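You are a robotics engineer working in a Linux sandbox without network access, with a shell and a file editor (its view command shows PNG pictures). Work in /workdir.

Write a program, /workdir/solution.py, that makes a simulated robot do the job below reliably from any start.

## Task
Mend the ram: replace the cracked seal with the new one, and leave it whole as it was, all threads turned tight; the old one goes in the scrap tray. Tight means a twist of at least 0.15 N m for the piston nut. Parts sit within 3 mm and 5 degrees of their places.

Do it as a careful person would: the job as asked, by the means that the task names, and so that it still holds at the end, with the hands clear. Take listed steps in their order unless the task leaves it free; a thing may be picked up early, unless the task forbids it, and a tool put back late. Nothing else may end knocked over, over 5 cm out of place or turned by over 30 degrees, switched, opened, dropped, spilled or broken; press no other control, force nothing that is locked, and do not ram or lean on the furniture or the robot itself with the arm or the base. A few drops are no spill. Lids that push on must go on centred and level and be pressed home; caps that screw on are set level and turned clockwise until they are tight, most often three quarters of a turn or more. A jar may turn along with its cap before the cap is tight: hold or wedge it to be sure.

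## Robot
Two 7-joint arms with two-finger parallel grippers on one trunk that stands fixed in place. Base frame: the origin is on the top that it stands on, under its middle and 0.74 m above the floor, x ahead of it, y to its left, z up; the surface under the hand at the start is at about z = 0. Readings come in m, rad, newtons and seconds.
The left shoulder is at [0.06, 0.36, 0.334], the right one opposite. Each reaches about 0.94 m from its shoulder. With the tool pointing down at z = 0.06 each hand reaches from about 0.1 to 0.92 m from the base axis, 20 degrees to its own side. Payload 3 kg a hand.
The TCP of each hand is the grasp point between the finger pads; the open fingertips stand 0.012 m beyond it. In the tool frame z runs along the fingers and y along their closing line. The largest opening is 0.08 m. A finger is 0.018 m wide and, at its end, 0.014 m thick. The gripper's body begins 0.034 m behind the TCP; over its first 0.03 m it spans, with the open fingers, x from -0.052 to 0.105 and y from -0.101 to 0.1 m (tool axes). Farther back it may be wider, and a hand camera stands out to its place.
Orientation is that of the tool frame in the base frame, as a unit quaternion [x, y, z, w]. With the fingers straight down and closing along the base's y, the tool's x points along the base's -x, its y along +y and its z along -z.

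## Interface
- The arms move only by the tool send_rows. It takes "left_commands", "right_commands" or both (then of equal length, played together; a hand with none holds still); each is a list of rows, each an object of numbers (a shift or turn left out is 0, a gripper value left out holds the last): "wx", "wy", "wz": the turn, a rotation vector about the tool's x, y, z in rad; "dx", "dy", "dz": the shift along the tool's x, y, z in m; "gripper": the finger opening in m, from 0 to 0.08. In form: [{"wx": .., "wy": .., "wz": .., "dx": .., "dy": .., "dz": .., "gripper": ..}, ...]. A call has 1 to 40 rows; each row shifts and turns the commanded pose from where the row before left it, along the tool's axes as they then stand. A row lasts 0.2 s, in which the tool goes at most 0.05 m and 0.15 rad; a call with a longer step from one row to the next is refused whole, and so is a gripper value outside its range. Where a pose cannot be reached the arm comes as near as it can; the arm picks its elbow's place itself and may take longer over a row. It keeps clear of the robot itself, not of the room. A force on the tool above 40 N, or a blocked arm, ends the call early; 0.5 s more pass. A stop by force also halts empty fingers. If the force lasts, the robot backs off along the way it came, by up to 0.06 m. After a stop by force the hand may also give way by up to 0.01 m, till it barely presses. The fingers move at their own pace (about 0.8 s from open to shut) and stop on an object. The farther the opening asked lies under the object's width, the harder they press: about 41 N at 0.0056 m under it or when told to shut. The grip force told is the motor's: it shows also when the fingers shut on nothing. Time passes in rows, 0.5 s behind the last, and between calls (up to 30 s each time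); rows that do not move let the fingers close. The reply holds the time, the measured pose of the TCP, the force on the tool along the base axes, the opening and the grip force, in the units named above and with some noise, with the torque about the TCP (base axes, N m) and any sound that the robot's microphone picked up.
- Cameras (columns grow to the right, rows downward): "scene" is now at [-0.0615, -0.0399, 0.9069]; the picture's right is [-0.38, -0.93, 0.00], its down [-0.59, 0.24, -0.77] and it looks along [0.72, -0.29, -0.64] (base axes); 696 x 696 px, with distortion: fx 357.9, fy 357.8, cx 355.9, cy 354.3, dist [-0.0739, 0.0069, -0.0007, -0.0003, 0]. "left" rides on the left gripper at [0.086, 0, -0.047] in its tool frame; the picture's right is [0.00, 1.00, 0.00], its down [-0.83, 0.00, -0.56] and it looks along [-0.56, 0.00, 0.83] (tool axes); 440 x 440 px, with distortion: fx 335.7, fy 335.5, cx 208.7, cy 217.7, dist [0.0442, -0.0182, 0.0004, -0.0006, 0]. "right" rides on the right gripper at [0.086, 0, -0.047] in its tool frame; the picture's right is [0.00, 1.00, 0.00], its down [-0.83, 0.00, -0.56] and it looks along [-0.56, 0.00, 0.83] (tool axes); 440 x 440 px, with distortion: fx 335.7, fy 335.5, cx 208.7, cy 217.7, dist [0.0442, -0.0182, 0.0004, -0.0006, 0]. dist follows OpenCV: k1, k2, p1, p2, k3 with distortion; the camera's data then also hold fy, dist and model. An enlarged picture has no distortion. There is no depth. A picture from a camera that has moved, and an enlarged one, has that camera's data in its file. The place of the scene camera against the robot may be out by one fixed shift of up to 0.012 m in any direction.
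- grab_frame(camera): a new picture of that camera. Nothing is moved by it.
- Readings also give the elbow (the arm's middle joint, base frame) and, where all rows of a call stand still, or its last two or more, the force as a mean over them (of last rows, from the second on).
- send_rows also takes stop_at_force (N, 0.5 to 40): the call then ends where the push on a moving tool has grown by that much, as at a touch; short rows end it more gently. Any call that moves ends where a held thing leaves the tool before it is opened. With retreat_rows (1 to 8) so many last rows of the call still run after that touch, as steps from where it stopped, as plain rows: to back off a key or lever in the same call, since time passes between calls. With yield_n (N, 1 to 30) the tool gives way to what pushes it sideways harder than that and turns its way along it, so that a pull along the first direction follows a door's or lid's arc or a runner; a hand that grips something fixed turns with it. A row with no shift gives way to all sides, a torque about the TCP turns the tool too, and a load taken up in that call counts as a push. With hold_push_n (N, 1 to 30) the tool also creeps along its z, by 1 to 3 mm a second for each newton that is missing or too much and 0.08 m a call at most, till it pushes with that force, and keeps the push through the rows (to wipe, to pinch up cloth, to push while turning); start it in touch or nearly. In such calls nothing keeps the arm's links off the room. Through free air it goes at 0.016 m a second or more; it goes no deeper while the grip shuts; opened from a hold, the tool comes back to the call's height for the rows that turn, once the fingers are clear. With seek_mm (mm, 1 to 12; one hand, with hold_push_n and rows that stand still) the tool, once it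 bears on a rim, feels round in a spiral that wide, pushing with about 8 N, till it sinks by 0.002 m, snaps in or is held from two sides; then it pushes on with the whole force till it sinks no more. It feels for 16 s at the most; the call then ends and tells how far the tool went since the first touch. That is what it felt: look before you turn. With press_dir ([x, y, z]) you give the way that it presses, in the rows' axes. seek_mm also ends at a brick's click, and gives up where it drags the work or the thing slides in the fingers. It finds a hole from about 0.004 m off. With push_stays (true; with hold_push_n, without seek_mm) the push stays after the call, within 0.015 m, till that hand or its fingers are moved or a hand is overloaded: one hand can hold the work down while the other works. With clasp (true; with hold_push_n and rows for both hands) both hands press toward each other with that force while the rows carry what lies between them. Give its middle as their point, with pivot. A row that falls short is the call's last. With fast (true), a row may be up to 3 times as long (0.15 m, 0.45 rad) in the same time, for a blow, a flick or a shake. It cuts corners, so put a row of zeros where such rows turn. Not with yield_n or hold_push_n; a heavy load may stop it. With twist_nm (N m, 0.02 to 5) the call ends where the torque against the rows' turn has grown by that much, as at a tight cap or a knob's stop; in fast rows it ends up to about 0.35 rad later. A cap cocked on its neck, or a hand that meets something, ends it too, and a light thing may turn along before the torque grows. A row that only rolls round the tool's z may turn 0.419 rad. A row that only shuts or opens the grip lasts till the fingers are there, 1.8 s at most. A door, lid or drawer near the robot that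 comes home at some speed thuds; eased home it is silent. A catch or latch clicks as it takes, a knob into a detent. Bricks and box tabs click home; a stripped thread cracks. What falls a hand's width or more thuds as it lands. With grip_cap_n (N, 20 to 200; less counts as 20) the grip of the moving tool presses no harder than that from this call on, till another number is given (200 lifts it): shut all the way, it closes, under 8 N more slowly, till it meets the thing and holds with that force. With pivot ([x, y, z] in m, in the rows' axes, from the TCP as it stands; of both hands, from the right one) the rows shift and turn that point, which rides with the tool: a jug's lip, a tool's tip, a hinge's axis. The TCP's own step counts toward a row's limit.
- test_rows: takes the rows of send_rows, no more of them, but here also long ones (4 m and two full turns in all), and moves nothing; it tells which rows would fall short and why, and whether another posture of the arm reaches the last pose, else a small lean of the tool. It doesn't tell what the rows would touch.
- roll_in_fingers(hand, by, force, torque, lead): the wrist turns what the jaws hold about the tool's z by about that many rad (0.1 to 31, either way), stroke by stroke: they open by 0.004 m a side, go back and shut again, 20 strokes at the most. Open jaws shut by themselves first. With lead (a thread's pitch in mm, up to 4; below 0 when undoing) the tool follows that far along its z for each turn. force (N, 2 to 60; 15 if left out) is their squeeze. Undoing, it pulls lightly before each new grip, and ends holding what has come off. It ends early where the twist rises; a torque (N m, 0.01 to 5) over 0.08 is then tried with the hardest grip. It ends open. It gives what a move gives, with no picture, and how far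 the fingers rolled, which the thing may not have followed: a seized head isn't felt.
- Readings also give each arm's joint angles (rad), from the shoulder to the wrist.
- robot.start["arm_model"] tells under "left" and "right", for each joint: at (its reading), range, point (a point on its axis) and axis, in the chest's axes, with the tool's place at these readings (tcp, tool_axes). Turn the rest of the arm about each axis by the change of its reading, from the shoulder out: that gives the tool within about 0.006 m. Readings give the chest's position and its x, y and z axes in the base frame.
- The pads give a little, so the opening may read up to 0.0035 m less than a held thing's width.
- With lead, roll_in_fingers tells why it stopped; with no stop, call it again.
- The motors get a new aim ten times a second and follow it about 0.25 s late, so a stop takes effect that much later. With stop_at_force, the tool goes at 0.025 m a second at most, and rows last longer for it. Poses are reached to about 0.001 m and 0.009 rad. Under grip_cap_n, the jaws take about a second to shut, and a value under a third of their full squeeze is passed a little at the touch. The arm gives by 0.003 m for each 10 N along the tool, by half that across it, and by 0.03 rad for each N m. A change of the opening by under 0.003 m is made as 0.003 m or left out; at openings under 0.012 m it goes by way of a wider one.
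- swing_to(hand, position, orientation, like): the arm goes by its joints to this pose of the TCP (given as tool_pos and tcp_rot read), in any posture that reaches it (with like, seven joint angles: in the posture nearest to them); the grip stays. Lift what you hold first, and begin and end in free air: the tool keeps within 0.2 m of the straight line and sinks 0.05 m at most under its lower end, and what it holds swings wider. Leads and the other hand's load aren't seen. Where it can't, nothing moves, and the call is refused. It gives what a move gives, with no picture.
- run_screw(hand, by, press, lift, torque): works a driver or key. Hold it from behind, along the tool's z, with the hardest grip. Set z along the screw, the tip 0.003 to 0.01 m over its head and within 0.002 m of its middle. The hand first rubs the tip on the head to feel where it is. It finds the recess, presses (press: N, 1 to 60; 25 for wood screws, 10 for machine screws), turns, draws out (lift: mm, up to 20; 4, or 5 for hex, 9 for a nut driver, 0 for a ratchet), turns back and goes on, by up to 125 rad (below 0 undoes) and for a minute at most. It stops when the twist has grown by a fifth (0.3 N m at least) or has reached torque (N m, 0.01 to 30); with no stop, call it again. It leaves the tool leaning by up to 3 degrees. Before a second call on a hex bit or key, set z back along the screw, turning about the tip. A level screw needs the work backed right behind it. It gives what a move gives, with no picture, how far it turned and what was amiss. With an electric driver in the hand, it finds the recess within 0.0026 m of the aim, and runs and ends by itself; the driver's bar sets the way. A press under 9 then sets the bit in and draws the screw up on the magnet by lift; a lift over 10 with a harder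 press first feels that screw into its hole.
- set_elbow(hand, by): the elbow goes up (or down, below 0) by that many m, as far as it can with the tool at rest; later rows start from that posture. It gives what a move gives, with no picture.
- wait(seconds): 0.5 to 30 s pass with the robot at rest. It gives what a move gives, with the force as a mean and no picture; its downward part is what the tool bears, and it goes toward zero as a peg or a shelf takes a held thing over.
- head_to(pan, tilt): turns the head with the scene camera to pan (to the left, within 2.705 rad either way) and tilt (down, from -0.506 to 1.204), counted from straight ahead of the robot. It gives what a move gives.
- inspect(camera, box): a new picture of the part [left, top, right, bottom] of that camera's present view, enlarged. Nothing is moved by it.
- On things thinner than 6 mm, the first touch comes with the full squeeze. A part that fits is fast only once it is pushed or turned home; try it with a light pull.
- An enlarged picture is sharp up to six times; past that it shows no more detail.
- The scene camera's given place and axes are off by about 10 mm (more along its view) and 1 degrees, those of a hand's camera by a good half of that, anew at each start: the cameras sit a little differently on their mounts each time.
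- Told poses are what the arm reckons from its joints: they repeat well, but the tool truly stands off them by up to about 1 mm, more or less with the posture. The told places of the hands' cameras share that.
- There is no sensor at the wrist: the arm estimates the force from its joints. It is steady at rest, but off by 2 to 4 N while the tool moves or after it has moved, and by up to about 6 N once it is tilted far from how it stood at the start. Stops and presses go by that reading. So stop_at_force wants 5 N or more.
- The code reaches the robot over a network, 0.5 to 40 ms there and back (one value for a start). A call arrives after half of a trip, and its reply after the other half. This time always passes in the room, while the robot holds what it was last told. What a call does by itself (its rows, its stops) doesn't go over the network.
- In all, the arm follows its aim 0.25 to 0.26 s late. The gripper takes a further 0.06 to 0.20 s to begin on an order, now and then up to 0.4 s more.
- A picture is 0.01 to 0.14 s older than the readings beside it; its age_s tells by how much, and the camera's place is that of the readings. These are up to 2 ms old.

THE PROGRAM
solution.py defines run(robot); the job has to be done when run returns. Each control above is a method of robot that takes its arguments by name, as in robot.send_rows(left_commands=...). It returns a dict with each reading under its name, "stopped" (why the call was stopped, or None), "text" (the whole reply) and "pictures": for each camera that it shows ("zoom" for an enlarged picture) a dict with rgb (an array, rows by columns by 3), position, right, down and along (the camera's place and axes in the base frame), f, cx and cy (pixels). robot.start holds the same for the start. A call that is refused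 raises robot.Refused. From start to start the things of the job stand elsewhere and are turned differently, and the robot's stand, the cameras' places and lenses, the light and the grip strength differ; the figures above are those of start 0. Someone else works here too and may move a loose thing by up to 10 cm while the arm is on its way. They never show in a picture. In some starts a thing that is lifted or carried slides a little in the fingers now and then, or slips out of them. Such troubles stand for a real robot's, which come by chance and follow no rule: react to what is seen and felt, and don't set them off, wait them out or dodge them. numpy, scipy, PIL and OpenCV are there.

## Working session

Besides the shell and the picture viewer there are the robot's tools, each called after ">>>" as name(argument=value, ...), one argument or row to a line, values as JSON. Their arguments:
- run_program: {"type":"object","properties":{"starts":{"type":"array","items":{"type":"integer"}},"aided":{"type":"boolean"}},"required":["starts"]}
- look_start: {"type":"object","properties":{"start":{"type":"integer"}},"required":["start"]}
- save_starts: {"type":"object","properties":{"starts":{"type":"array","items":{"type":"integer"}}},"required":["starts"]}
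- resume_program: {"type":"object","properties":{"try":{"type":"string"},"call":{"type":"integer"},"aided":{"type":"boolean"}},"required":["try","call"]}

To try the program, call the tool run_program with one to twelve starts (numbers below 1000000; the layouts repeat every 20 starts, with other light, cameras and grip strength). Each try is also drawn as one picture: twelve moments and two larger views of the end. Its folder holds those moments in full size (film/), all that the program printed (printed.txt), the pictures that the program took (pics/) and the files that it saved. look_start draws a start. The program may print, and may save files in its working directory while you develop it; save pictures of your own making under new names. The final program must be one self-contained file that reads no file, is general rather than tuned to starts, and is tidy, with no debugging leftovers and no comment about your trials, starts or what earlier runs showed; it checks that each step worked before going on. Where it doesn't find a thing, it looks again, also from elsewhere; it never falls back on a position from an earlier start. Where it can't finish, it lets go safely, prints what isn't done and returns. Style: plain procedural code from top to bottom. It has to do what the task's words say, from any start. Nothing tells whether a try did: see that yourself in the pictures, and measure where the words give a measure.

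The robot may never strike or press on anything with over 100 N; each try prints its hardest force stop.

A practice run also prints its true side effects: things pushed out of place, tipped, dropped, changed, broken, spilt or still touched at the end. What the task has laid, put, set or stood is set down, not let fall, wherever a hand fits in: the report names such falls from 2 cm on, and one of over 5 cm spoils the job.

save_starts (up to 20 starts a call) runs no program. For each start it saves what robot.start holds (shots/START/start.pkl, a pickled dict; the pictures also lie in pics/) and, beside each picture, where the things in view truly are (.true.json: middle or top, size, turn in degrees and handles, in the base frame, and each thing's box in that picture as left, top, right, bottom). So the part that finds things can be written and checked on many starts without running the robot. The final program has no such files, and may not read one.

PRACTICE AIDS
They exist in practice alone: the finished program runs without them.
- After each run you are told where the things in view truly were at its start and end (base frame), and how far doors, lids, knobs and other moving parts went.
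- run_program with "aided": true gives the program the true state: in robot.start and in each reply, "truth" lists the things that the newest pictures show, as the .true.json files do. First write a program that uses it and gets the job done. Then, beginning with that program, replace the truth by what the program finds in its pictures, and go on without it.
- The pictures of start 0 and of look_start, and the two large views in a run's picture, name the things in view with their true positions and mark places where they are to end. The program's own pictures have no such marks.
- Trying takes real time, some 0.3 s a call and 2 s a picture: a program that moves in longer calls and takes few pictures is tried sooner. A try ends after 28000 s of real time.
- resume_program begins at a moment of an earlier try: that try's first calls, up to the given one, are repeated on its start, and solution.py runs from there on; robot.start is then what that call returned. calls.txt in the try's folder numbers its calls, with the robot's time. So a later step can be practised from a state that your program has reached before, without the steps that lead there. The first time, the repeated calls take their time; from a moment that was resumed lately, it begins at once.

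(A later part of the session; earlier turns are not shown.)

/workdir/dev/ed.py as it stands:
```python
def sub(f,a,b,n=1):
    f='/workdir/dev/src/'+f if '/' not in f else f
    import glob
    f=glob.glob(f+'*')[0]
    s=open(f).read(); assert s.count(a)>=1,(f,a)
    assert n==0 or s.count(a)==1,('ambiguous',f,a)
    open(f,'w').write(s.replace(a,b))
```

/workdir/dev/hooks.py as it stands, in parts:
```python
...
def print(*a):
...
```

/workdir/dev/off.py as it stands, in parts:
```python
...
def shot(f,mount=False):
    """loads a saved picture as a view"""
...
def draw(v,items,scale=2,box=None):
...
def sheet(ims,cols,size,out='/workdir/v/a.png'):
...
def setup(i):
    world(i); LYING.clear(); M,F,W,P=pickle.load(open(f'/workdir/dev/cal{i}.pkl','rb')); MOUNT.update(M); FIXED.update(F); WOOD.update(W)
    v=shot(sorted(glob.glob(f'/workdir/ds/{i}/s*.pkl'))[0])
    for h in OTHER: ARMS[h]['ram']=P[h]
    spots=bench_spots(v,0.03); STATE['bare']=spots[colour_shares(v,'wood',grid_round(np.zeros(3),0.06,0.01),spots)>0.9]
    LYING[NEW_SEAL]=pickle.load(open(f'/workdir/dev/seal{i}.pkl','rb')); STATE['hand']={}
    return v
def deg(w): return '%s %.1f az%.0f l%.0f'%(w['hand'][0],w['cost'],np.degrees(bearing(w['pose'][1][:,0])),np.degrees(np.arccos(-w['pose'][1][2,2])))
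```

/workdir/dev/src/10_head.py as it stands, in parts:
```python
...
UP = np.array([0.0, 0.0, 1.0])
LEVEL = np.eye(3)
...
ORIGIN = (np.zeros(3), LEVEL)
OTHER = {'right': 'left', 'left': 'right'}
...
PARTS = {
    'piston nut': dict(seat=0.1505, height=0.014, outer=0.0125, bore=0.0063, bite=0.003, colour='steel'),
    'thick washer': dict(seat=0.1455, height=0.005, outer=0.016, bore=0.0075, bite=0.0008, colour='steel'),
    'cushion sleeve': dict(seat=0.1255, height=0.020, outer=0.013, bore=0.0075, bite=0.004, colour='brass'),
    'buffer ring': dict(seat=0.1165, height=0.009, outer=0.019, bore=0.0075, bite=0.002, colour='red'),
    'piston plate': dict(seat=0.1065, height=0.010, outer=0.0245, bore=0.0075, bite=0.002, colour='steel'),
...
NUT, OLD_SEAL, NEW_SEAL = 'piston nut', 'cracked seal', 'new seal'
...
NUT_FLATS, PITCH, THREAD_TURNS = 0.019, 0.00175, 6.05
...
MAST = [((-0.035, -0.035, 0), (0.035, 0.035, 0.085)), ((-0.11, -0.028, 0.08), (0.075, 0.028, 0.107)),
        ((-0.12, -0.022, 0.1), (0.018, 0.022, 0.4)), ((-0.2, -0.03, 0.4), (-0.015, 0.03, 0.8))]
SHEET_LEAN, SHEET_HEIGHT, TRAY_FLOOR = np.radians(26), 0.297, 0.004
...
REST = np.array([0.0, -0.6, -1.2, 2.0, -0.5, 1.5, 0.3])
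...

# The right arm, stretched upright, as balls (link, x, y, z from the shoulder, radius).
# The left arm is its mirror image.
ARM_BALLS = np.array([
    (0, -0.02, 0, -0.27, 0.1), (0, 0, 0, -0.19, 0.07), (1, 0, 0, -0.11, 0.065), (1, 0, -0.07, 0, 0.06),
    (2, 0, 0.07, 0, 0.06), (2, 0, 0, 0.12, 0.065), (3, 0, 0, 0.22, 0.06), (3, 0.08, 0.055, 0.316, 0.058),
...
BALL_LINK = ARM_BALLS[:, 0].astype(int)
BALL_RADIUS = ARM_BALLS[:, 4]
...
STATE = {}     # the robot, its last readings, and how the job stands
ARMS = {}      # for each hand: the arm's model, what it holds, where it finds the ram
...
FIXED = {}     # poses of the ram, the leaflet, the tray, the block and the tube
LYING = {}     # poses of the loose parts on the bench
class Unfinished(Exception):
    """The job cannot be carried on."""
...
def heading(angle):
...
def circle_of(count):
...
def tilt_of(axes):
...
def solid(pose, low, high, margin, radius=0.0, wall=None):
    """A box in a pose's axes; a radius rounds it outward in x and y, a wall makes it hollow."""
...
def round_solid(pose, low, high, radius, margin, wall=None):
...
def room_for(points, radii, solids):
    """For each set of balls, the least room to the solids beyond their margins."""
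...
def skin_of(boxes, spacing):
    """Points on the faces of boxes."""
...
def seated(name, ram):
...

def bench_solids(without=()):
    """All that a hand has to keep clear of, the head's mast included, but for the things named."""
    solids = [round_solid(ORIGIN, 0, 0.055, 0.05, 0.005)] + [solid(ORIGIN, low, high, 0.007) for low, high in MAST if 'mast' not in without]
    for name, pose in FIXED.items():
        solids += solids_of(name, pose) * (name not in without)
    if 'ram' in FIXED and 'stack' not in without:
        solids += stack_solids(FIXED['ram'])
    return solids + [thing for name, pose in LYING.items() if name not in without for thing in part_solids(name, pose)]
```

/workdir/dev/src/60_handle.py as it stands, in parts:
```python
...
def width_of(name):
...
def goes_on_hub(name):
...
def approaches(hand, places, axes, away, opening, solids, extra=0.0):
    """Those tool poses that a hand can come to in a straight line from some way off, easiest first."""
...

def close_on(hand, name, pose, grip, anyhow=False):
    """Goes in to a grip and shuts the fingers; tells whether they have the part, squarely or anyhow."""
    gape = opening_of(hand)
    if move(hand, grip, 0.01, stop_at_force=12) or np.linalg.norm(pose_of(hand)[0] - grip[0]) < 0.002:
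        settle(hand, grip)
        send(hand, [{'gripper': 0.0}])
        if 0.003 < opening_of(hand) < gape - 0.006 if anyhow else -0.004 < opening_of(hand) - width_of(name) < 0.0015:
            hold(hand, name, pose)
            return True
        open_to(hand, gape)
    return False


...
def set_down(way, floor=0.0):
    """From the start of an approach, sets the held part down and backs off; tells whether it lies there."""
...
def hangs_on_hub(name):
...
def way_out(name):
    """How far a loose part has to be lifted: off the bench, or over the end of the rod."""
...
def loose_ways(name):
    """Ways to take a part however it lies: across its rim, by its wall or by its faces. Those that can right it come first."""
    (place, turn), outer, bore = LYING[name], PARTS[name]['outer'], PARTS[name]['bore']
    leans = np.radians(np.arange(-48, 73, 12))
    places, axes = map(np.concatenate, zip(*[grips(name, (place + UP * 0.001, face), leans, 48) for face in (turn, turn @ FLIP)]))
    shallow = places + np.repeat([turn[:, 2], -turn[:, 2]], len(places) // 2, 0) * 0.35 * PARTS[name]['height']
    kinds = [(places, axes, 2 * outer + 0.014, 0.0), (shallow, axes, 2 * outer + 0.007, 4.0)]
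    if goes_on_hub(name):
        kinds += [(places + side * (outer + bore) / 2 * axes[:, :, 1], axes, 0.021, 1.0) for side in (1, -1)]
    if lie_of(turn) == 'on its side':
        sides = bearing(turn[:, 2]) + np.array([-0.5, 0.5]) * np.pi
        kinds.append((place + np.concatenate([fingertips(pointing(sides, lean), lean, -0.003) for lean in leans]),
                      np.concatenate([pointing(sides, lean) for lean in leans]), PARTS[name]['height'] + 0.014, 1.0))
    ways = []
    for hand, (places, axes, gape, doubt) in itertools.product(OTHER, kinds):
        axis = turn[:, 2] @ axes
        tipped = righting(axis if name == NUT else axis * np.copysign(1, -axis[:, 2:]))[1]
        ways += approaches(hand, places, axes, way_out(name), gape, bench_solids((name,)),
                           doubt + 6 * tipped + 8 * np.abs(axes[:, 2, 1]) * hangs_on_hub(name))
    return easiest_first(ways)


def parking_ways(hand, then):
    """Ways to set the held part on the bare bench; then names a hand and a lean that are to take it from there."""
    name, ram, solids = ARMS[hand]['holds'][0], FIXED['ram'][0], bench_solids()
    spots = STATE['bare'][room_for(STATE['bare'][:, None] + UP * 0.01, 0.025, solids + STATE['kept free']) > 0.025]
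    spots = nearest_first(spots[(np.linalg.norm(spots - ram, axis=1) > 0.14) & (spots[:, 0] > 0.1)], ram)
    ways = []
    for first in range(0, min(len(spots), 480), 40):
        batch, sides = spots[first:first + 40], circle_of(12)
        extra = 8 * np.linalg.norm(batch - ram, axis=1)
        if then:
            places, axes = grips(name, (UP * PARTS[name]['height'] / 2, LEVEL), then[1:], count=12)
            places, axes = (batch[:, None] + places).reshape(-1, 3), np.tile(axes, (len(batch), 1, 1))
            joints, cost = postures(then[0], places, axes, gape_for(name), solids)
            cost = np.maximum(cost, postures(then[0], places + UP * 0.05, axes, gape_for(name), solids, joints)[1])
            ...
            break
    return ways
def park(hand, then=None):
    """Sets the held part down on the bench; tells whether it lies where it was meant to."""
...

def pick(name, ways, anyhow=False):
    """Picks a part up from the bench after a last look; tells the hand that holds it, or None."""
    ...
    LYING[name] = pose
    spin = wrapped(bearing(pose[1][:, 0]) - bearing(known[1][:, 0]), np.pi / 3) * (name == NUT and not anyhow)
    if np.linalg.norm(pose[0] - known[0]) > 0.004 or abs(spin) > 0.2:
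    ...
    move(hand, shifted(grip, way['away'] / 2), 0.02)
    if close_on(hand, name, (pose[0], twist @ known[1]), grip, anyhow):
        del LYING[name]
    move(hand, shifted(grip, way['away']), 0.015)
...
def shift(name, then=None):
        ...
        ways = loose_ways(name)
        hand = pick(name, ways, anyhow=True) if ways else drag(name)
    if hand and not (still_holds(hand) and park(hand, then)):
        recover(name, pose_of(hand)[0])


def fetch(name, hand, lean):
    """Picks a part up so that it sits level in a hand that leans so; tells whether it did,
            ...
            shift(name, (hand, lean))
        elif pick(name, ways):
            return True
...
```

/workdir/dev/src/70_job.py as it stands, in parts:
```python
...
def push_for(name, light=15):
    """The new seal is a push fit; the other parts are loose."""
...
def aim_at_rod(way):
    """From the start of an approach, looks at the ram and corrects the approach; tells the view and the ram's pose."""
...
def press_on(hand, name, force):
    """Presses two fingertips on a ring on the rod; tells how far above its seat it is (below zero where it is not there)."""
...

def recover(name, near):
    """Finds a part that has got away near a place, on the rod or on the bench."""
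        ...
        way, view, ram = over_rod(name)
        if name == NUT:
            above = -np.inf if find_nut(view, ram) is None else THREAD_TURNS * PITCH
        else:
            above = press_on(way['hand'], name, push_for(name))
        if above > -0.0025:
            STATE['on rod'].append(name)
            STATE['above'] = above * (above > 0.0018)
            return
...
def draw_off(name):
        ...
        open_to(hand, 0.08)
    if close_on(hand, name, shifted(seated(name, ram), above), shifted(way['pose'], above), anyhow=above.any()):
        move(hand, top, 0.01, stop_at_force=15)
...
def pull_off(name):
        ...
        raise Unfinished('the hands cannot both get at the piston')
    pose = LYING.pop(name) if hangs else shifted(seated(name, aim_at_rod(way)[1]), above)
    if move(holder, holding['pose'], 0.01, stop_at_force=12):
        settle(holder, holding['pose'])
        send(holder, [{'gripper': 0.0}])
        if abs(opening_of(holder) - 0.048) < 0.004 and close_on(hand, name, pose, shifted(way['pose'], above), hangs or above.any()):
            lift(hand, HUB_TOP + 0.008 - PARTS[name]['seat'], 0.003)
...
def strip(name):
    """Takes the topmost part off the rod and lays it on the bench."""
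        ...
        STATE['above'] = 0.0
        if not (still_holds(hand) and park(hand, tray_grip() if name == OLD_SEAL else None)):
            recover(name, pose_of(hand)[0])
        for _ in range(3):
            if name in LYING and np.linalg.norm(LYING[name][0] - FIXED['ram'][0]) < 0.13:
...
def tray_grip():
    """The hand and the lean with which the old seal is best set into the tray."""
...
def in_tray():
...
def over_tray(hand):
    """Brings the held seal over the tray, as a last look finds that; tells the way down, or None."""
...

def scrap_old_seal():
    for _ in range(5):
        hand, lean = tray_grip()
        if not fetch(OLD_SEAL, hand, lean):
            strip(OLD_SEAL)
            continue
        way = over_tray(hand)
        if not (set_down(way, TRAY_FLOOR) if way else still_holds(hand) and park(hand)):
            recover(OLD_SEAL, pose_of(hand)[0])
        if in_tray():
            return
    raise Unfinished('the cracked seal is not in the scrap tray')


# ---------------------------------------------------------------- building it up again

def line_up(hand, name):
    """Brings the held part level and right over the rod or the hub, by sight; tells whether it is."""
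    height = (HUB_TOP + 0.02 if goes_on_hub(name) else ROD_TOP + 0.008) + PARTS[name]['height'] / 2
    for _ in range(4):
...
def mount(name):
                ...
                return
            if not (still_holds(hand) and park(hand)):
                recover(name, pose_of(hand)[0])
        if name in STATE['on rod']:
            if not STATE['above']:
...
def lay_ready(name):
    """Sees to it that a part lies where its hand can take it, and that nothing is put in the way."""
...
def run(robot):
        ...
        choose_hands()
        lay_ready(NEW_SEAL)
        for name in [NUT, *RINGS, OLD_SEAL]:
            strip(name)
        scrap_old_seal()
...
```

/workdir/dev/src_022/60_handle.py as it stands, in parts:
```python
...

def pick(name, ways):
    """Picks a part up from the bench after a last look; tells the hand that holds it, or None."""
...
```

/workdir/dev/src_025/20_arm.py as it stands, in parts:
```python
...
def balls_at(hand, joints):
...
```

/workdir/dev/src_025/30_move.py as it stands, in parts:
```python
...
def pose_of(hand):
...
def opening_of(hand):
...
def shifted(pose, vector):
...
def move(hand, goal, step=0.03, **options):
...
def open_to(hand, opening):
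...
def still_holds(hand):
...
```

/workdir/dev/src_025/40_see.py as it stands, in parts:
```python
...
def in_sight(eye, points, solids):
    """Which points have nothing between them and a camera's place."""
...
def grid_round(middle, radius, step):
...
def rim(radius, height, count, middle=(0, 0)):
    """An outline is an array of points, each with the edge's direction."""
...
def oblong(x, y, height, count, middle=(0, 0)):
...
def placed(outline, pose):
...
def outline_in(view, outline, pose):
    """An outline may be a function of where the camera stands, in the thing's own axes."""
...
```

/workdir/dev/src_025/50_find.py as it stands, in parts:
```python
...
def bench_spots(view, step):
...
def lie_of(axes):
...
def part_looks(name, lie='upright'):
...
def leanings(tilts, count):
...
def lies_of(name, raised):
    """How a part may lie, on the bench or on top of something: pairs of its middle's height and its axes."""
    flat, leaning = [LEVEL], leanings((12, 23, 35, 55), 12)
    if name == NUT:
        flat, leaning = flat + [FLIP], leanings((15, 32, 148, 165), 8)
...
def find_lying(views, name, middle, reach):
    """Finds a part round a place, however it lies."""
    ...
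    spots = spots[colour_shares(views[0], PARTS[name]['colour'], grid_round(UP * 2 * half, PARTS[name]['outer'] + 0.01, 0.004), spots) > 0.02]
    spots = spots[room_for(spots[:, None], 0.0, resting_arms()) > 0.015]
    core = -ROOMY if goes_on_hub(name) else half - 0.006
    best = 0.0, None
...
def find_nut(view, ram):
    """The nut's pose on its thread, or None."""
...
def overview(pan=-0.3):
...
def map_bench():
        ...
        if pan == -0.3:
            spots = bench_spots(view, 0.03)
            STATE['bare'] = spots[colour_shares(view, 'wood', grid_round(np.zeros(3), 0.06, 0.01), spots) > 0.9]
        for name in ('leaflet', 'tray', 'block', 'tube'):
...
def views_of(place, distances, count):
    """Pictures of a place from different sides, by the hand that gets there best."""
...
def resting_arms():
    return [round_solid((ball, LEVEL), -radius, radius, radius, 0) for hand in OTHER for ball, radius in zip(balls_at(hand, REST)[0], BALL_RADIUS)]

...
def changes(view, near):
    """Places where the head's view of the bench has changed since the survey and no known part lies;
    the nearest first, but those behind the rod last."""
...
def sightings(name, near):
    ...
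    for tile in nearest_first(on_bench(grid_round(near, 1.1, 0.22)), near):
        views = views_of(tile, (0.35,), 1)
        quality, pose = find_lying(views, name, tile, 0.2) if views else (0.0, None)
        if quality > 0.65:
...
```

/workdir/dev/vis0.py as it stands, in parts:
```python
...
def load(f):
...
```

```bash
cd /workdir && for p in 0:'#330 ' 10:'#582 ' 11:'#297 '; do grep -B7 -A3 "${p#*:}" runs/026_start${p%%:*}/log.txt | sed 's/  */ /g' | cut -c1-190; echo; done; grep -A14 'DROP.*piston nut' runs/026_start11/log.txt | sed 's/  */ /g' | cut -c1-170 | tail -15
```

```text
[ 607.6] recover backing ring [ 0.5514 -0.0523 0.1968] @303
[ 616.9] swing left ([0.1153 0.8478 0.4069] tilt174) -> True p[0.1159 0.8476 0.4072] op0.08 F[-0.8, -1.1, -0.5] 5s
[ 631.3] find_askew backing ring -> ([ 0.5491 -0.0528 0.1036] tilt22) TRUE [0.55, -0.052, 0.105] y-1.0 t29 16s
[ 631.3] recover -> None TRUE [0.55, -0.052, 0.105] y-1.0 t29 17s
[ 631.3] shift backing ring @318
[ 631.3] pick backing ring (<right c1.4 az-67 l58 [ 0.5467 -0.0468 0.1167]> <right c1.5 az-67 l46 [ 0.547 -0.0476 0.1167]> ..631) @318
[ 647.0] first_reached (<right c1.4 az-67 l58 [ 0.5467 -0.0468 0.1167]> <right c1.5 az-67 l46 [ 0.547 -0.0476 0.1167]> ..631) -> <right c1.4 az-67 l58 [ 0.5467 -0.0468 0.1167]> 9s
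[ 656.3] #330 send_rows: stopped in row 1 (right hand): the force on the tool passed its limit at 40 N (the readings are from after the stop); the commanded pose is now the measured one
[ 656.3] close_on right backing ring ([ 0.5488 -0.0521 0.1035] tilt22) -> True TRUE [0.558, -0.058, 0.105] y-35.0 t30 p[ 0.5397 -0.0429 0.1215] op0.0162 F[-0.7, 3.0, 0.7] 10s
[ 657.8] #331 send_rows: stopped in row 3 (right hand): the held thing left the tool; the commanded pose is now the measured one
[ 657.8] recover backing ring [ 0.5488 -0.0521 0.1035] @331

[ 995.6] recover -> None TRUE [0.284, -0.201, 0.105] y139.0 t35 9s
[ 995.6] shift new seal (left 0.8378) @557
[ 995.6] pull_off new seal @557
[1012.0] swing left ([0.1153 0.8479 0.4065] tilt174) -> True p[0.1138 0.8473 0.4068] op0.065 F[-0.6, 0.3, 1.5] 4s
[1018.3] first_reached (<right c2.1 az105 l76 [ 0.293 -0.2097 0.0646]>) -> <right c2.1 az105 l76 [ 0.293 -0.2097 0.0646]> 9s
[1023.2] swing left ([ 0.2801 -0.201 0.2109] tilt127) -> True p[ 0.2804 -0.2017 0.2107] op0.065 F[-1.1, -0.3, 1.0] 3s
[1043.2] close_on left new seal ([ 0.2853 -0.2024 0.1054] tilt20) -> True TRUE [0.285, -0.203, 0.106] y147.0 t33 p[ 0.2838 -0.1976 0.1202] op0.0359 F[3.9, 11.2, 8.4] 37s
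[1047.0] #582 send_rows: stopped in row 2 (left hand): the force on the tool passed its limit at 48 N (the readings are from after the stop); the commanded pose is now the measured one
[1056.0] swing right ([ 0.1152 -0.8477 0.4065] tilt174) -> True p[ 0.1152 -0.8474 0.4065] op0.0702 F[0.8, 3.0, -1.9] 12s
[1056.0] pull_off -> left TRUE [0.284, -0.206, 0.107] y156.0 t24 108s
[1056.0] recover new seal [ 0.284 -0.1949 0.1343] @589

[ 600.8] find_askew backing ring -> ([ 0.2772 -0.1497 0.1054] tilt15) TRUE [0.276, -0.149, 0.104] y-73.0 t19 10s
[ 600.8] recover -> None TRUE [0.276, -0.149, 0.104] y-73.0 t19 12s
[ 600.8] shift -> None TRUE [0.276, -0.149, 0.104] y-73.0 t19 48s
[ 600.8] shift backing ring @284
[ 600.8] pick backing ring (<left c1.7 az107 l51 [ 0.278 -0.1546 0.1192]> <left c1.8 az109 l63 [ 0.2783 -0.1558 0.1186]> ..460) @284
[ 615.8] first_reached (<left c1.7 az107 l51 [ 0.278 -0.1546 0.1192]> <left c1.8 az109 l63 [ 0.2783 -0.1558 0.1186]> ..460) -> <left c1.7 az107 l51 [ 0.278 -0.1546 0.1192]> 9s
[ 628.9] close_on left backing ring ([ 0.2771 -0.1495 0.1053] tilt15) -> True TRUE [0.275, -0.149, 0.104] y-72.0 t15 p[ 0.2847 -0.1556 0.1225] op0.0281 F[15.3, -0.5, 7.7] 22s
[ 630.1] #297 send_rows: stopped in row 4 (left hand): the force on the tool passed its limit at 50 N (the readings are from after the stop); the commanded pose is now the measured one
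[ 630.1] recover backing ring [ 0.2771 -0.1495 0.1053] @297
[ 643.1] find_askew backing ring -> ([ 0.2767 -0.1498 0.1053] tilt13) TRUE [0.275, -0.149, 0.103] y-70.0 t15 9s
[ 643.1] recover -> None TRUE [0.275, -0.149, 0.103] y-70.0 t15 11s

[1767.4] DROP piston nut at [ 0.2767 -0.1486 0.196 ] TRUE [0.274, -0.147, 0.169] y19.0 t26
[1767.4] TRAVEL FAILED left [ 0.2767 -0.1486 0.196 ] [ 1.1691 0.1987 0.0002 2.1907 -0.0094 0.7571 -0.1376] at [ 0.2776 -0.1479 0.1955] [ 1.138 0.199 0.03 2.192 -0.019 0.7
[1767.4] first_reached (<left c0.3 az105 l0 [ 0.2767 -0.1486 0.1761]> <left c0.3 az45 l0 [ 0.2767 -0.1486 0.1761]> ..6) -> None 5s
[1767.4] put_on -> False TRUE [0.274, -0.147, 0.169] y19.0 t26 5s
[1767.4] recover piston nut [ 0.2776 -0.1479 0.1955] @1063
[1773.7] first_reached (<left c0.2 az45 l0 [ 0.2768 -0.1486 0.1655]> <left c0.0 az105 l0 [ 0.2768 -0.1486 0.1655]> ..6) -> <left c0.2 az45 l0 [ 0.2768 -0.1486 0.1655]> 3s
[1774.7] find_nut #117 ([ 0.277 -0.1486 0. ] tilt0) -> None 
[1774.7] search piston nut [ 0.2776 -0.1479 0.1955] @1071
[1780.0] swing left ([0.1152 0.8476 0.4066] tilt174) -> True p[0.1133 0.8469 0.4062] op0.0328 F[-1.5, -0.6, -1.2] 4s
[1794.3] find_flat (#119 #120) piston nut [ 0.1111 -0.0468 0.007 ] -> (0.4318 ([ 0.1124 -0.0496 0.007 ] tilt0)) TRUE [0.274, -0.147, 0.169] y19.0 t26 
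[1794.3] find_flat (#119 #120) piston nut [ 0.1111 -0.0468 0.007 ] -> (0.3854 ([ 0.1174 -0.0474 0.007 ] tilt180)) TRUE [0.274, -0.147, 0.169] y19.0 t26 
[1794.3] find_lying (#119 #120) piston nut [ 0.1341 -0.0059 0.007 ] -> (0.7100 ([ 0.1154 -0.0462 0.0221] tilt103)) TRUE [0.274, -0.147, 0.169] y19.0 t26 4s
[1794.3] look_closely piston nut [ 0.1341 -0.0059 0.007 ] -> (0.7100 ([ 0.1154 -0.0462 0.0221] tilt103)) TRUE [0.274, -0.147, 0.169] y19.0 t26 15s
[1805.6] swing left ([0.1152 0.8476 0.4066] tilt174) -> True p[0.1161 0.8473 0.4065] op0.0328 F[-0.7, -1.6, -2.1] 8s
[1816.0] find_lying (#121 #122) piston nut [ 0.487 -0.352 0.007] -> (0.0000 None) TRUE [0.274, -0.147, 0.169] y19.0 t26 
```

```bash
cd /workdir && for s in 0 1 4 5 7 10 11 14 16 18; do echo -n "$s: "; grep 'set_down' runs/026_start$s/log.txt | head -13 | sed -E 's/.*<(.)[a-z]* c([0-9.]+) az(-?[0-9]+) l([0-9]+) \[ *(-?[0-9]\.[0-9]{0,2})[0-9]* +(-?[0-9]\.[0-9]{0,2}).*/\1\2(\5,\6)/' | tr '\n' ' '; echo; done; cat > dev/t41.py <<'E'
exec(open('/workdir/dev/off.py').read())
ims=[]
for s in (4,16):
    f=sorted(glob.glob(f'/workdir/runs/026_start{s}/s*overview.pkl'))[3]; v=shot(f,True)
    items=[STATE['bare']]
    for h in OTHER:
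        b=ARMS[h]['shoulder']*(1,1,0)
        items.append(np.vstack([b+rim(0.075,0,30)[:,0], b+oblong(0.085,0.095,0,12,(-0.07,0))[:,0], b+oblong(0.085,0.095,0.02,12,(-0.07,0))[:,0]]))
    ims.append(draw(v,items,2)[330:1392,100:1162]); print(f)
sheet(ims,2,900)
E
python dev/t41.py
```

```text
0: l1.5(0.38,-0.09) l1.8(0.41,-0.00) l2.1(0.32,-0.15) l2.1(0.62,-0.24) l2.3(0.69,0.00) l1.8(0.63,0.08) r2.6(0.60,-0.33) r2.3(0.82,-0.10) r2.6(0.39,-0.23) r2.2(0.38,-0.08) 
1: r3.1(0.39,-0.08) l1.9(0.39,-0.32) l1.9(0.12,-0.09) l2.5(0.15,-0.00) l3.0(0.27,0.09) l3.0(0.12,-0.17) r2.9(0.38,0.06) l3.1(0.39,-0.41) r2.3(0.35,-0.53) l4.9(0.18,0.11) 
4: r4.8(0.15,-0.03) l2.1(0.36,-0.35) l5.5(0.45,-0.41) l4.9(0.39,0.27) l2.2(0.42,-0.32) l7.0(0.27,0.30) r2.0(0.39,-0.53) l7.3(0.30,0.33) l7.5(0.36,0.36) l7.2(0.35,0.36) 
5: l2.0(0.39,-0.32) l2.2(0.12,-0.09) l2.3(0.21,-0.05) l3.0(0.12,-0.17) l3.1(0.33,0.12) l3.4(0.27,-0.36) r3.5(0.44,0.15) r1.7(0.41,-0.27) r1.7(0.41,-0.47) r4.1(0.41,0.06) l3.8(0.41,0.05) l3.9(0.45,0.15) 
7: r1.5(0.30,-0.05) l2.0(0.35,-0.18) l2.7(0.30,0.11) l3.1(0.39,0.09) l3.3(0.45,0.12) l3.4(0.21,0.14) l3.6(0.36,0.18) l3.9(0.54,0.09) l2.8(0.33,-0.24) l1.6(0.27,-0.37) l4.8(0.33,-0.23) l5.5(0.30,0.23) l3.7(0.36,0.18) 
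10: l2.2(0.12,-0.09) l2.0(0.33,-0.36) l3.4(0.18,0.06) l3.1(0.24,0.09) l3.9(0.35,0.08) l4.2(0.3,0.17) l4.3(0.44,-0.30) l5.3(0.12,0.12) r2.7(0.51,-0.36) r3.1(0.39,-0.55) l5.5(0.39,0.27) l5.3(0.18,0.17) 
11: l4.0(0.18,-0.3) l2.1(0.45,-0.20) l3.7(0.42,-0.15) l4.5(0.59,-0.21) l4.3(0.36,0.27) l5.4(0.27,0.33) l4.4(0.42,0.33) l3.4(0.50,-0.18) r2.0(0.43,-0.34) l5.5(0.51,-0.18) l5.9(0.36,0.42) l4.9(0.46,0.31) r6.2(0.50,-0.18) 
14: l1.9(0.42,-0.17) l1.8(0.35,-0.3) l3.1(0.15,-0.) l2.7(0.27,-0.35) l3.1(0.57,-0.23) l3.5(0.56,-0.12) r3.1(0.30,-0.45) l2.0(0.27,-0.) r1.1(0.51,-0.38) l3.7(0.26,0.02) r3.2(0.57,-0.12) l3.4(0.59,-0.15) 
16: l2.0(0.42,-0.23) l2.8(0.56,-0.18) l3.8(0.18,-0.3) l4.8(0.62,-0.24) l2.7(0.11,-0.17) l4.8(0.50,-0.35) l5.5(0.36,0.39) l2.2(0.35,-0.36) l7.0(0.36,0.38) l6.8(0.50,-0.35) 
18: r2.3(0.35,-0.02) r1.9(0.24,0.24) r3.0(0.27,-0.09) r3.9(0.30,-0.17) r3.5(0.21,0.32) r3.0(0.30,0.38) r2.2(0.44,0.12) l2.4(0.17,-0.14) r3.1(0.42,-0.17) r3.0(0.36,-0.21) l2.9(0.44,-0.15) r3.1(0.39,-0.17) r2.9(0.32,0.35) 
/workdir/runs/026_start4/s020_overview.pkl
/workdir/runs/026_start16/s020_overview.pkl
```

View /workdir/v/a.png

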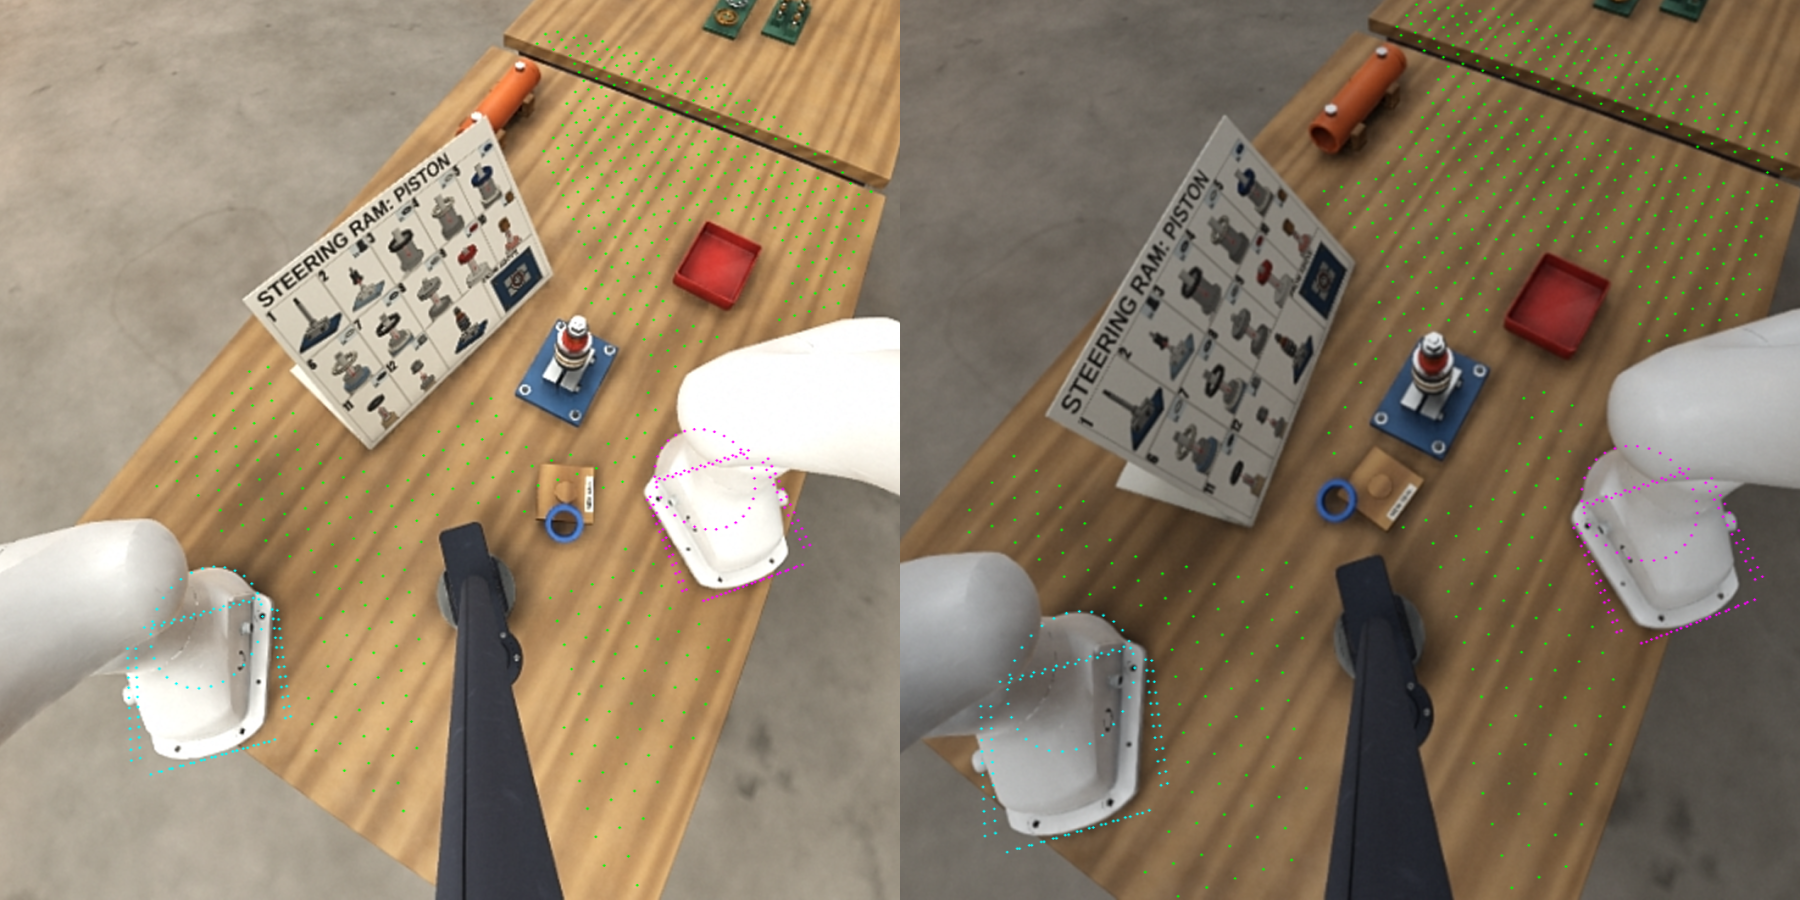

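```bash
cd /workdir && grep -B8 -m1 'REFUSED' runs/026_start19/log.txt | sed 's/  */ /g' | cut -c1-260; grep -A6 -m1 'REFUSED' runs/026_start19/log.txt | sed 's/  */ /g' | cut -c1-260; grep -c REFUSED runs/02[3-6]_start*/log.txt | grep -v ':0'; tail -42 runs/026_start19/calls.txt | head -14 | cut -c1-330
```

```text
[ 520.8] TRAVEL FAILED left [-0.2263 0.0721 0.2481] [ 2.1958 0.1261 0.377 2.1732 -0.4477 1.6125 -0.3913] at [0.1164 0.8476 0.4069] [ 0.007 -0.609 -1.199 2. -0.51 1.503 0.309]
[ 520.8] swing left ([-0.2232 0.0488 0.2481] tilt132) -> False p[0.1164 0.8476 0.4069] op0.0799 F[1.8, 0.4, 1.1] 4s
[ 520.8] TRAVEL FAILED left [-0.2232 0.0488 0.2481] [ 2.1707 0.2127 0.3076 2.0477 -0.3465 1.6937 -0.2773] at [0.1164 0.8476 0.4069] [ 0.007 -0.609 -1.199 2. -0.51 1.503 0.309]
[ 520.8] swing left ([-0.2232 0.0954 0.2481] tilt132) -> False p[0.1164 0.8476 0.4069] op0.0799 F[1.8, 0.4, 1.1] 3s
[ 520.8] TRAVEL FAILED left [-0.2232 0.0954 0.2481] [ 2.2148 0.01 0.4413 2.3248 -0.5341 1.5039 -0.5123] at [0.1164 0.8476 0.4069] [ 0.007 -0.609 -1.199 2. -0.51 1.503 0.309]
[ 544.4] swing left ([-0.2142 0.1172 0.2481] tilt132) -> True p[-0.2139 0.1182 0.2479] op0.0799 F[-1.2, 2.1, -1.4] 18s
[ 545.4] find_flat (#77) new seal [-0.1407 -0.0767 0.005 ] -> (0.0000 None) TRUE [-3.152, 1.192, -0.714] y-20.0 t90 
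[ 545.4] find_lying (#77) new seal [-0.1361 0.0721 0. ] -> (0.3161 ([-0.1438 -0.0655 0.0258] tilt90)) TRUE [-3.152, 1.192, -0.714] y-20.0 t90 
[ 557.8] REFUSED swing_to it found no way there; nothing moved
[ 557.8] REFUSED swing_to it found no way there; nothing moved
[ 557.8] swing left ([0.1153 0.8477 0.4067] tilt174) -> False p[-0.1522 0.2126 0.518 ] op0.0799 F[-0.6, 1.7, 0.2] 12s
[ 560.5] swing left ([0.1153 0.8477 0.4067] tilt174) -> False p[-0.1522 0.2132 0.5677] op0.0799 F[-1.5, 0.0, -1.7] 
[ 566.1] swing left ([0.1153 0.8477 0.4067] tilt174) -> False p[-0.1527 0.2132 0.6178] op0.0799 F[-0.3, -0.5, -0.3] 3s
[ 577.9] REFUSED swing_to it found no way there; nothing moved
[ 577.9] swing left ([0.1153 0.8477 0.4067] tilt174) -> False p[-0.1252 0.238 0.7981] op0.0799 F[-0.8, 1.1, -1.2] 7s
[ 580.6] Not done: the left arm finds no way to its side. Not on the rod: new seal. The cracked seal is not in the scrap tray.
runs/025_start18/log.txt:2
runs/026_start10/log.txt:6
runs/026_start11/log.txt:1
runs/026_start16/log.txt:3
runs/026_start18/log.txt:3
runs/026_start19/log.txt:10
runs/026_start4/log.txt:1
264 475.8 s swing_to
265 477.5 s swing_to
266 479.7 s swing_to
267 492.6 s swing_to
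268 495.1 s swing_to
269 496.6 s swing_to
270 498.4 s swing_to
271 499.8 s swing_to
272 501.1 s swing_to
273 502.5 s swing_to
274 503.6 s wait
275 503.6 s grab_frame
276 510.0 s send_rows
277 512.6 s swing_to
```

```bash
cd /workdir && cat > /tmp/e.py <<'E'
exec(open('/workdir/dev/ed.py').read())
# feet
sub('10','''    (0, -0.02, 0, -0.27, 0.1), (0, 0, 0, -0.19, 0.07),''','''    (0, 0, 0, -0.19, 0.07),''')
sub('10','''# The right arm, stretched upright, as balls''','''# The right arm above its foot, stretched upright, as balls''')
sub('10','''def bench_solids(without=()):
    """All that a hand has to keep clear of, the head's mast included, but for the things named."""
    solids = [round_solid(ORIGIN, 0, 0.055, 0.05, 0.005)] + [solid(ORIGIN, low, high, 0.007) for low, high in MAST if 'mast' not in without]
''','''def feet():
    """What the head's mast and the arms stand on."""
    solids = [round_solid(ORIGIN, 0, 0.055, 0.05, 0.005)]
    for foot in [(arm['shoulder'] * (1, 1, 0), LEVEL) for arm in ARMS.values()]:
        solids += [round_solid(foot, 0, 0.14, 0.07, 0.006), solid(foot, (-0.15, -0.078, 0), (0, 0.078, 0.13), 0.006),
                   solid(foot, (-0.15, -0.09, 0), (0.008, 0.09, 0.02), 0.003)]
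    return solids


def bench_solids(without=()):
    """All that a hand has to keep clear of, the head's mast included, but for the things named."""
    solids = feet() + [solid(ORIGIN, low, high, 0.007) for low, high in MAST if 'mast' not in without]
''')
sub('50','''    spots = spots[room_for(spots[:, None], 0.0, resting_arms()) > 0.015]
''','''    spots = spots[room_for(spots[:, None], 0.0, feet()) > -0.003]
''')
sub('50','''    return [round_solid((ball, LEVEL), -radius, radius, radius, 0) for hand in OTHER for ball, radius in zip(balls_at(hand, REST)[0], BALL_RADIUS)]''',
'''    return feet() + [round_solid((ball, LEVEL), -radius, radius, radius, 0)
                     for hand in OTHER for ball, radius in zip(balls_at(hand, REST)[0], BALL_RADIUS)]''')
sub('50','''    flat, leaning = [LEVEL], leanings((12, 23, 35, 55), 12)
''','''    flat, leaning = [LEVEL], leanings((12, 23, 35, 55), 12) + leanings((75,), 24) * (PARTS[name]['height'] < PARTS[name]['outer'])
''')
sub('50','''        views = views_of(tile, (0.35,), 1)
''','''        views = views_of(tile, (0.35,), 1) if tile[0] > -0.05 else []
''')
sub('50','''grid_round(np.zeros(3), 0.06, 0.01), spots) > 0.9]''','''grid_round(np.zeros(3), 0.04, 0.008), spots) > 0.9]''')
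sub('50','''            spots = bench_spots(view, 0.03)
''','''            spots = bench_spots(view, 0.025)
''')
sub('50','''has changed since the survey''','''has changed since the work began''')
# widths
sub('60','''def close_on(hand, name, pose, grip, anyhow=False):
    """Goes in to a grip and shuts the fingers; tells whether they have the part, squarely or anyhow."""
''','''def close_on(hand, name, pose, grip, about=None):
    """Goes in to a grip and shuts the fingers; tells whether they have the part: squarely, or anyhow at about a given width."""
''')
sub('60','''        if 0.003 < opening_of(hand) < gape - 0.006 if anyhow else -0.004 < opening_of(hand) - width_of(name) < 0.0015:
''','''        low, high = (about - 0.0075, about + 0.005) if about else (width_of(name) - 0.004, width_of(name) + 0.0015)
        if max(low, 0.003) < opening_of(hand) < high:
''')
sub('60','''    kinds = [(places, axes, 2 * outer + 0.014, 0.0), (shallow, axes, 2 * outer + 0.007, 4.0)]
    if goes_on_hub(name):
        kinds += [(places + side * (outer + bore) / 2 * axes[:, :, 1], axes, 0.021, 1.0) for side in (1, -1)]
''','''    kinds = [(places, axes, 2 * outer, 0.014, 0.0), (shallow, axes, 2 * outer, 0.008, 4.0)]
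    if goes_on_hub(name):
        kinds += [(places + side * (outer + bore) / 2 * axes[:, :, 1], axes, outer - bore, 0.014, 1.0 + 4 * hangs) for side in (1, -1)]
''')
sub('60','''    (place, turn), outer, bore = LYING[name], PARTS[name]['outer'], PARTS[name]['bore']
    leans =''','''    (place, turn), outer, bore, hangs = LYING[name], PARTS[name]['outer'], PARTS[name]['bore'], hangs_on_hub(name)
    leans =''')
sub('60','''PARTS[name]['height'] + 0.014, 1.0))
    ways = []
    for hand, (places, axes, gape, doubt) in itertools.product(OTHER, kinds):
''','''PARTS[name]['height'], 0.014, 1.0))
    ways, whim = [], heading(STATE['random'].uniform(0, 2 * np.pi, 1))[0]  # so that a second try comes from another side
    for hand, (places, axes, width, play, doubt) in itertools.product(OTHER, kinds):
''')
sub('60','''        ways += approaches(hand, places, axes, way_out(name), gape, bench_solids((name,)),
                           doubt + 6 * tipped + 8 * np.abs(axes[:, 2, 1]) * hangs_on_hub(name))
''','''        extra = doubt + 6 * tipped + 8 * np.abs(axes[:, 2, 1]) * hangs + 0.4 * axes[:, :, 1] @ whim
        ways += [dict(way, about=width) for way in approaches(hand, places, axes, way_out(name), width + play, bench_solids((name,)), extra)]
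''')
sub('60','''def pick(name, ways, anyhow=False):''','''def pick(name, ways):''')
sub('60','''(name == NUT and not anyhow)''','''(name == NUT and 'about' not in way)''')
sub('60','''grip, anyhow):
        del''','''grip, way.get('about')):
        del''')
sub('60','''pick(name, ways, anyhow=True)''','''pick(name, ways)''')
sub('70','''shifted(way['pose'], above), anyhow=above.any()):''','''shifted(way['pose'], above), width_of(name) * above.any()):''')
sub('70','''shifted(way['pose'], above), hangs or above.any()):''','''shifted(way['pose'], above), about):''')
sub('70','''    pose = LYING.pop(name) if hangs else shifted(seated(name, aim_at_rod(way)[1]), above)
''','''    pose = LYING.pop(name) if hangs else shifted(seated(name, aim_at_rod(way)[1]), above)
    about = width_of(name) if hangs or above.any() else None
''')
# parking
sub('60','''    spots = STATE['bare'][room_for(STATE['bare'][:, None] + UP * 0.01, 0.025, solids + STATE['kept free']) > 0.025]
''','''    spots = STATE['bare'][room_for(STATE['bare'][:, None] + UP * 0.01, PARTS[name]['outer'], solids + STATE['kept free']) > 0.015]
''')
sub('60','''    for first in range(0, min(len(spots), 480), 40):
        batch, sides = spots[first:first + 40], circle_of(12)
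        extra = 8 * np.linalg.norm(batch - ram, axis=1)
''','''    for first in range(0, min(len(spots), 720), 40):
        batch, sides = spots[first:first + 40], circle_of(12)
        extra = 8 * np.linalg.norm(batch - ram, axis=1) + 3 * ~in_sight(ram + UP * 0.2, batch + UP * 0.1, solids)
''')
# cocked nut
sub('70','''def recover(name, near):''','''def feel_for_nut(way, ram):
    """Shuts the fingers round the end of the rod, where the nut may hang cocked, and lifts it if it comes; tells whether it was there."""
    hand, rise, top = way['hand'], UP * THREAD_TURNS * PITCH, shifted(way['pose'], way['away'])
    open_to(hand, 0.044)
    there = close_on(hand, NUT, shifted(seated(NUT, ram), rise), shifted(way['pose'], rise), 2 * PARTS[NUT]['outer'])
    if not move(hand, top, 0.005, stop_at_force=15):
        open_to(hand, 0.044)
        move(hand, top)
    return there


def recover(name, near):''')
sub('70','''        if name == NUT:
            above = -np.inf if find_nut(view, ram) is None else THREAD_TURNS * PITCH
        else:
            above = press_on(way['hand'], name, push_for(name))
''','''        if name == NUT:
            above = THREAD_TURNS * PITCH if find_nut(view, ram) or feel_for_nut(way, ram) else -np.inf
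        else:
            above = press_on(way['hand'], name, push_for(name))
        if still_holds(way['hand']):
            return put_down(way['hand'], name)
''')
sub('60','''def pick(name, ways):''','''def put_down(hand, name, then=None):
    """Parks a part that the hand should be holding; finds it again where it has got away."""
    if not (still_holds(hand) and park(hand, then)):
        recover(name, pose_of(hand)[0])


def pick(name, ways):''')
sub('60','''    if hand and not (still_holds(hand) and park(hand, then)):
        recover(name, pose_of(hand)[0])
''','''    if hand:
        put_down(hand, name, then)
''')
sub('70','''        if not (still_holds(hand) and park(hand, tray_grip() if name == OLD_SEAL else None)):
            recover(name, pose_of(hand)[0])
''','''        put_down(hand, name, tray_grip() if name == OLD_SEAL else None)
''')
sub('70','''            if not (still_holds(hand) and park(hand)):
                recover(name, pose_of(hand)[0])
''','''            put_down(hand, name)
''')
sub('70','''def scrap_old_seal():
    for _ in range(5):
        hand, lean = tray_grip()
        if not fetch(OLD_SEAL, hand, lean):
            strip(OLD_SEAL)
            continue
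        way = over_tray(hand)
        if not (set_down(way, TRAY_FLOOR) if way else still_holds(hand) and park(hand)):
            recover(OLD_SEAL, pose_of(hand)[0])
        if in_tray():
            return
    raise Unfinished('the cracked seal is not in the scrap tray')
''','''def scrap_old_seal():
    """Sets the cracked seal down in the tray; where it has fallen in, it is taken up and set down properly if a hand gets at it."""
    for _ in range(5):
        hand, lean = tray_grip()
        if in_tray() and not loose_ways(OLD_SEAL):
            return
        if not fetch(OLD_SEAL, hand, lean):
            strip(OLD_SEAL)
            continue
        way = over_tray(hand)
        if way is None:
            put_down(hand, OLD_SEAL)
        elif not set_down(way, TRAY_FLOOR):
            recover(OLD_SEAL, pose_of(hand)[0])
        elif in_tray():
            return
    if not in_tray():
        raise Unfinished('the cracked seal is not in the scrap tray')
''')
sub('70','''        lay_ready(NEW_SEAL)
''','''        lay_ready(NEW_SEAL)
        STATE['first view'] = overview()['colours']
''')
E
python /tmp/e.py; sed -i "s/spots=bench_spots(v,0.03); STATE\['bare'\]=spots\[colour_shares(v,'wood',grid_round(np.zeros(3),0.06,0.01),spots)>0.9\]/spots=bench_spots(v,0.025); STATE['bare']=spots[colour_shares(v,'wood',grid_round(np.zeros(3),0.04,0.008),spots)>0.9]/" dev/off.py
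cat > dev/t42.py <<'E'
exec(open('/workdir/dev/off.py').read())
f=sorted(glob.glob('/workdir/runs/025_start3/s09[67]*.pkl')); v=shot(f[0],True); w=shot(f[1],True)
st=pickle.load(open('/workdir/shots/3/start.pkl','rb'))
def arms():
    for h in OTHER:
        ARMS[h]['balls']=ARMS[h]['balls'][-len(BALL_LINK):]
arms(); n='thick washer'; t=time.time()
q,p=find_lying([v,w],n,np.array([0.0668,-0.253,0.007]),0.05); print(q,p[0],np.degrees(tilt_of(p[1])),time.time()-t); LYING[n]=p
t=time.time(); print([deg(x) for x in loose_ways(n)[:5]],time.time()-t)
sheet([draw(x,[placed(outline_in(x,part_looks(n,lie_of(p[1]))[0],p),p)]+[skin_of([s for s in feet() if not s['radius']],0.01)],3,(p[0],0.06)) for x in (v,w)],2,500)
f=sorted(glob.glob('/workdir/runs/026_start4/s*.pkl'))[-1]; v=shot(f,True); arms(); n='backing ring'; LYING[n]=(np.array([0.103,0.266,0.003]),LEVEL)
t=time.time(); print([deg(x) for x in loose_ways(n)[:5]],time.time()-t)
f=sorted(glob.glob('/workdir/runs/026_start16/s*.pkl'))[-1]; v=shot(f,True); arms(); n='piston plate'
t=time.time(); print(LYING[n][0],(LYING[n][0]-FIXED['leaflet'][0])@FIXED['leaflet'][1],[deg(x) for x in loose_ways(n)[:5]],time.time()-t)
E
python dev/t42.py
```

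```text
0.6710874495967742 [ 0.069 -0.268  0.014] 60.43443529276086 5.5419228076934814
[] 2.2826008796691895
['r 6.6 az-75 l24', 'r 6.8 az-82 l24', 'r 7.5 az75 l48', 'l 8.1 az-45 l24'] 3.699855089187622
[0.32  0.275 0.005] [-0.162  0.216  0.005] [] 0.9508366584777832
```

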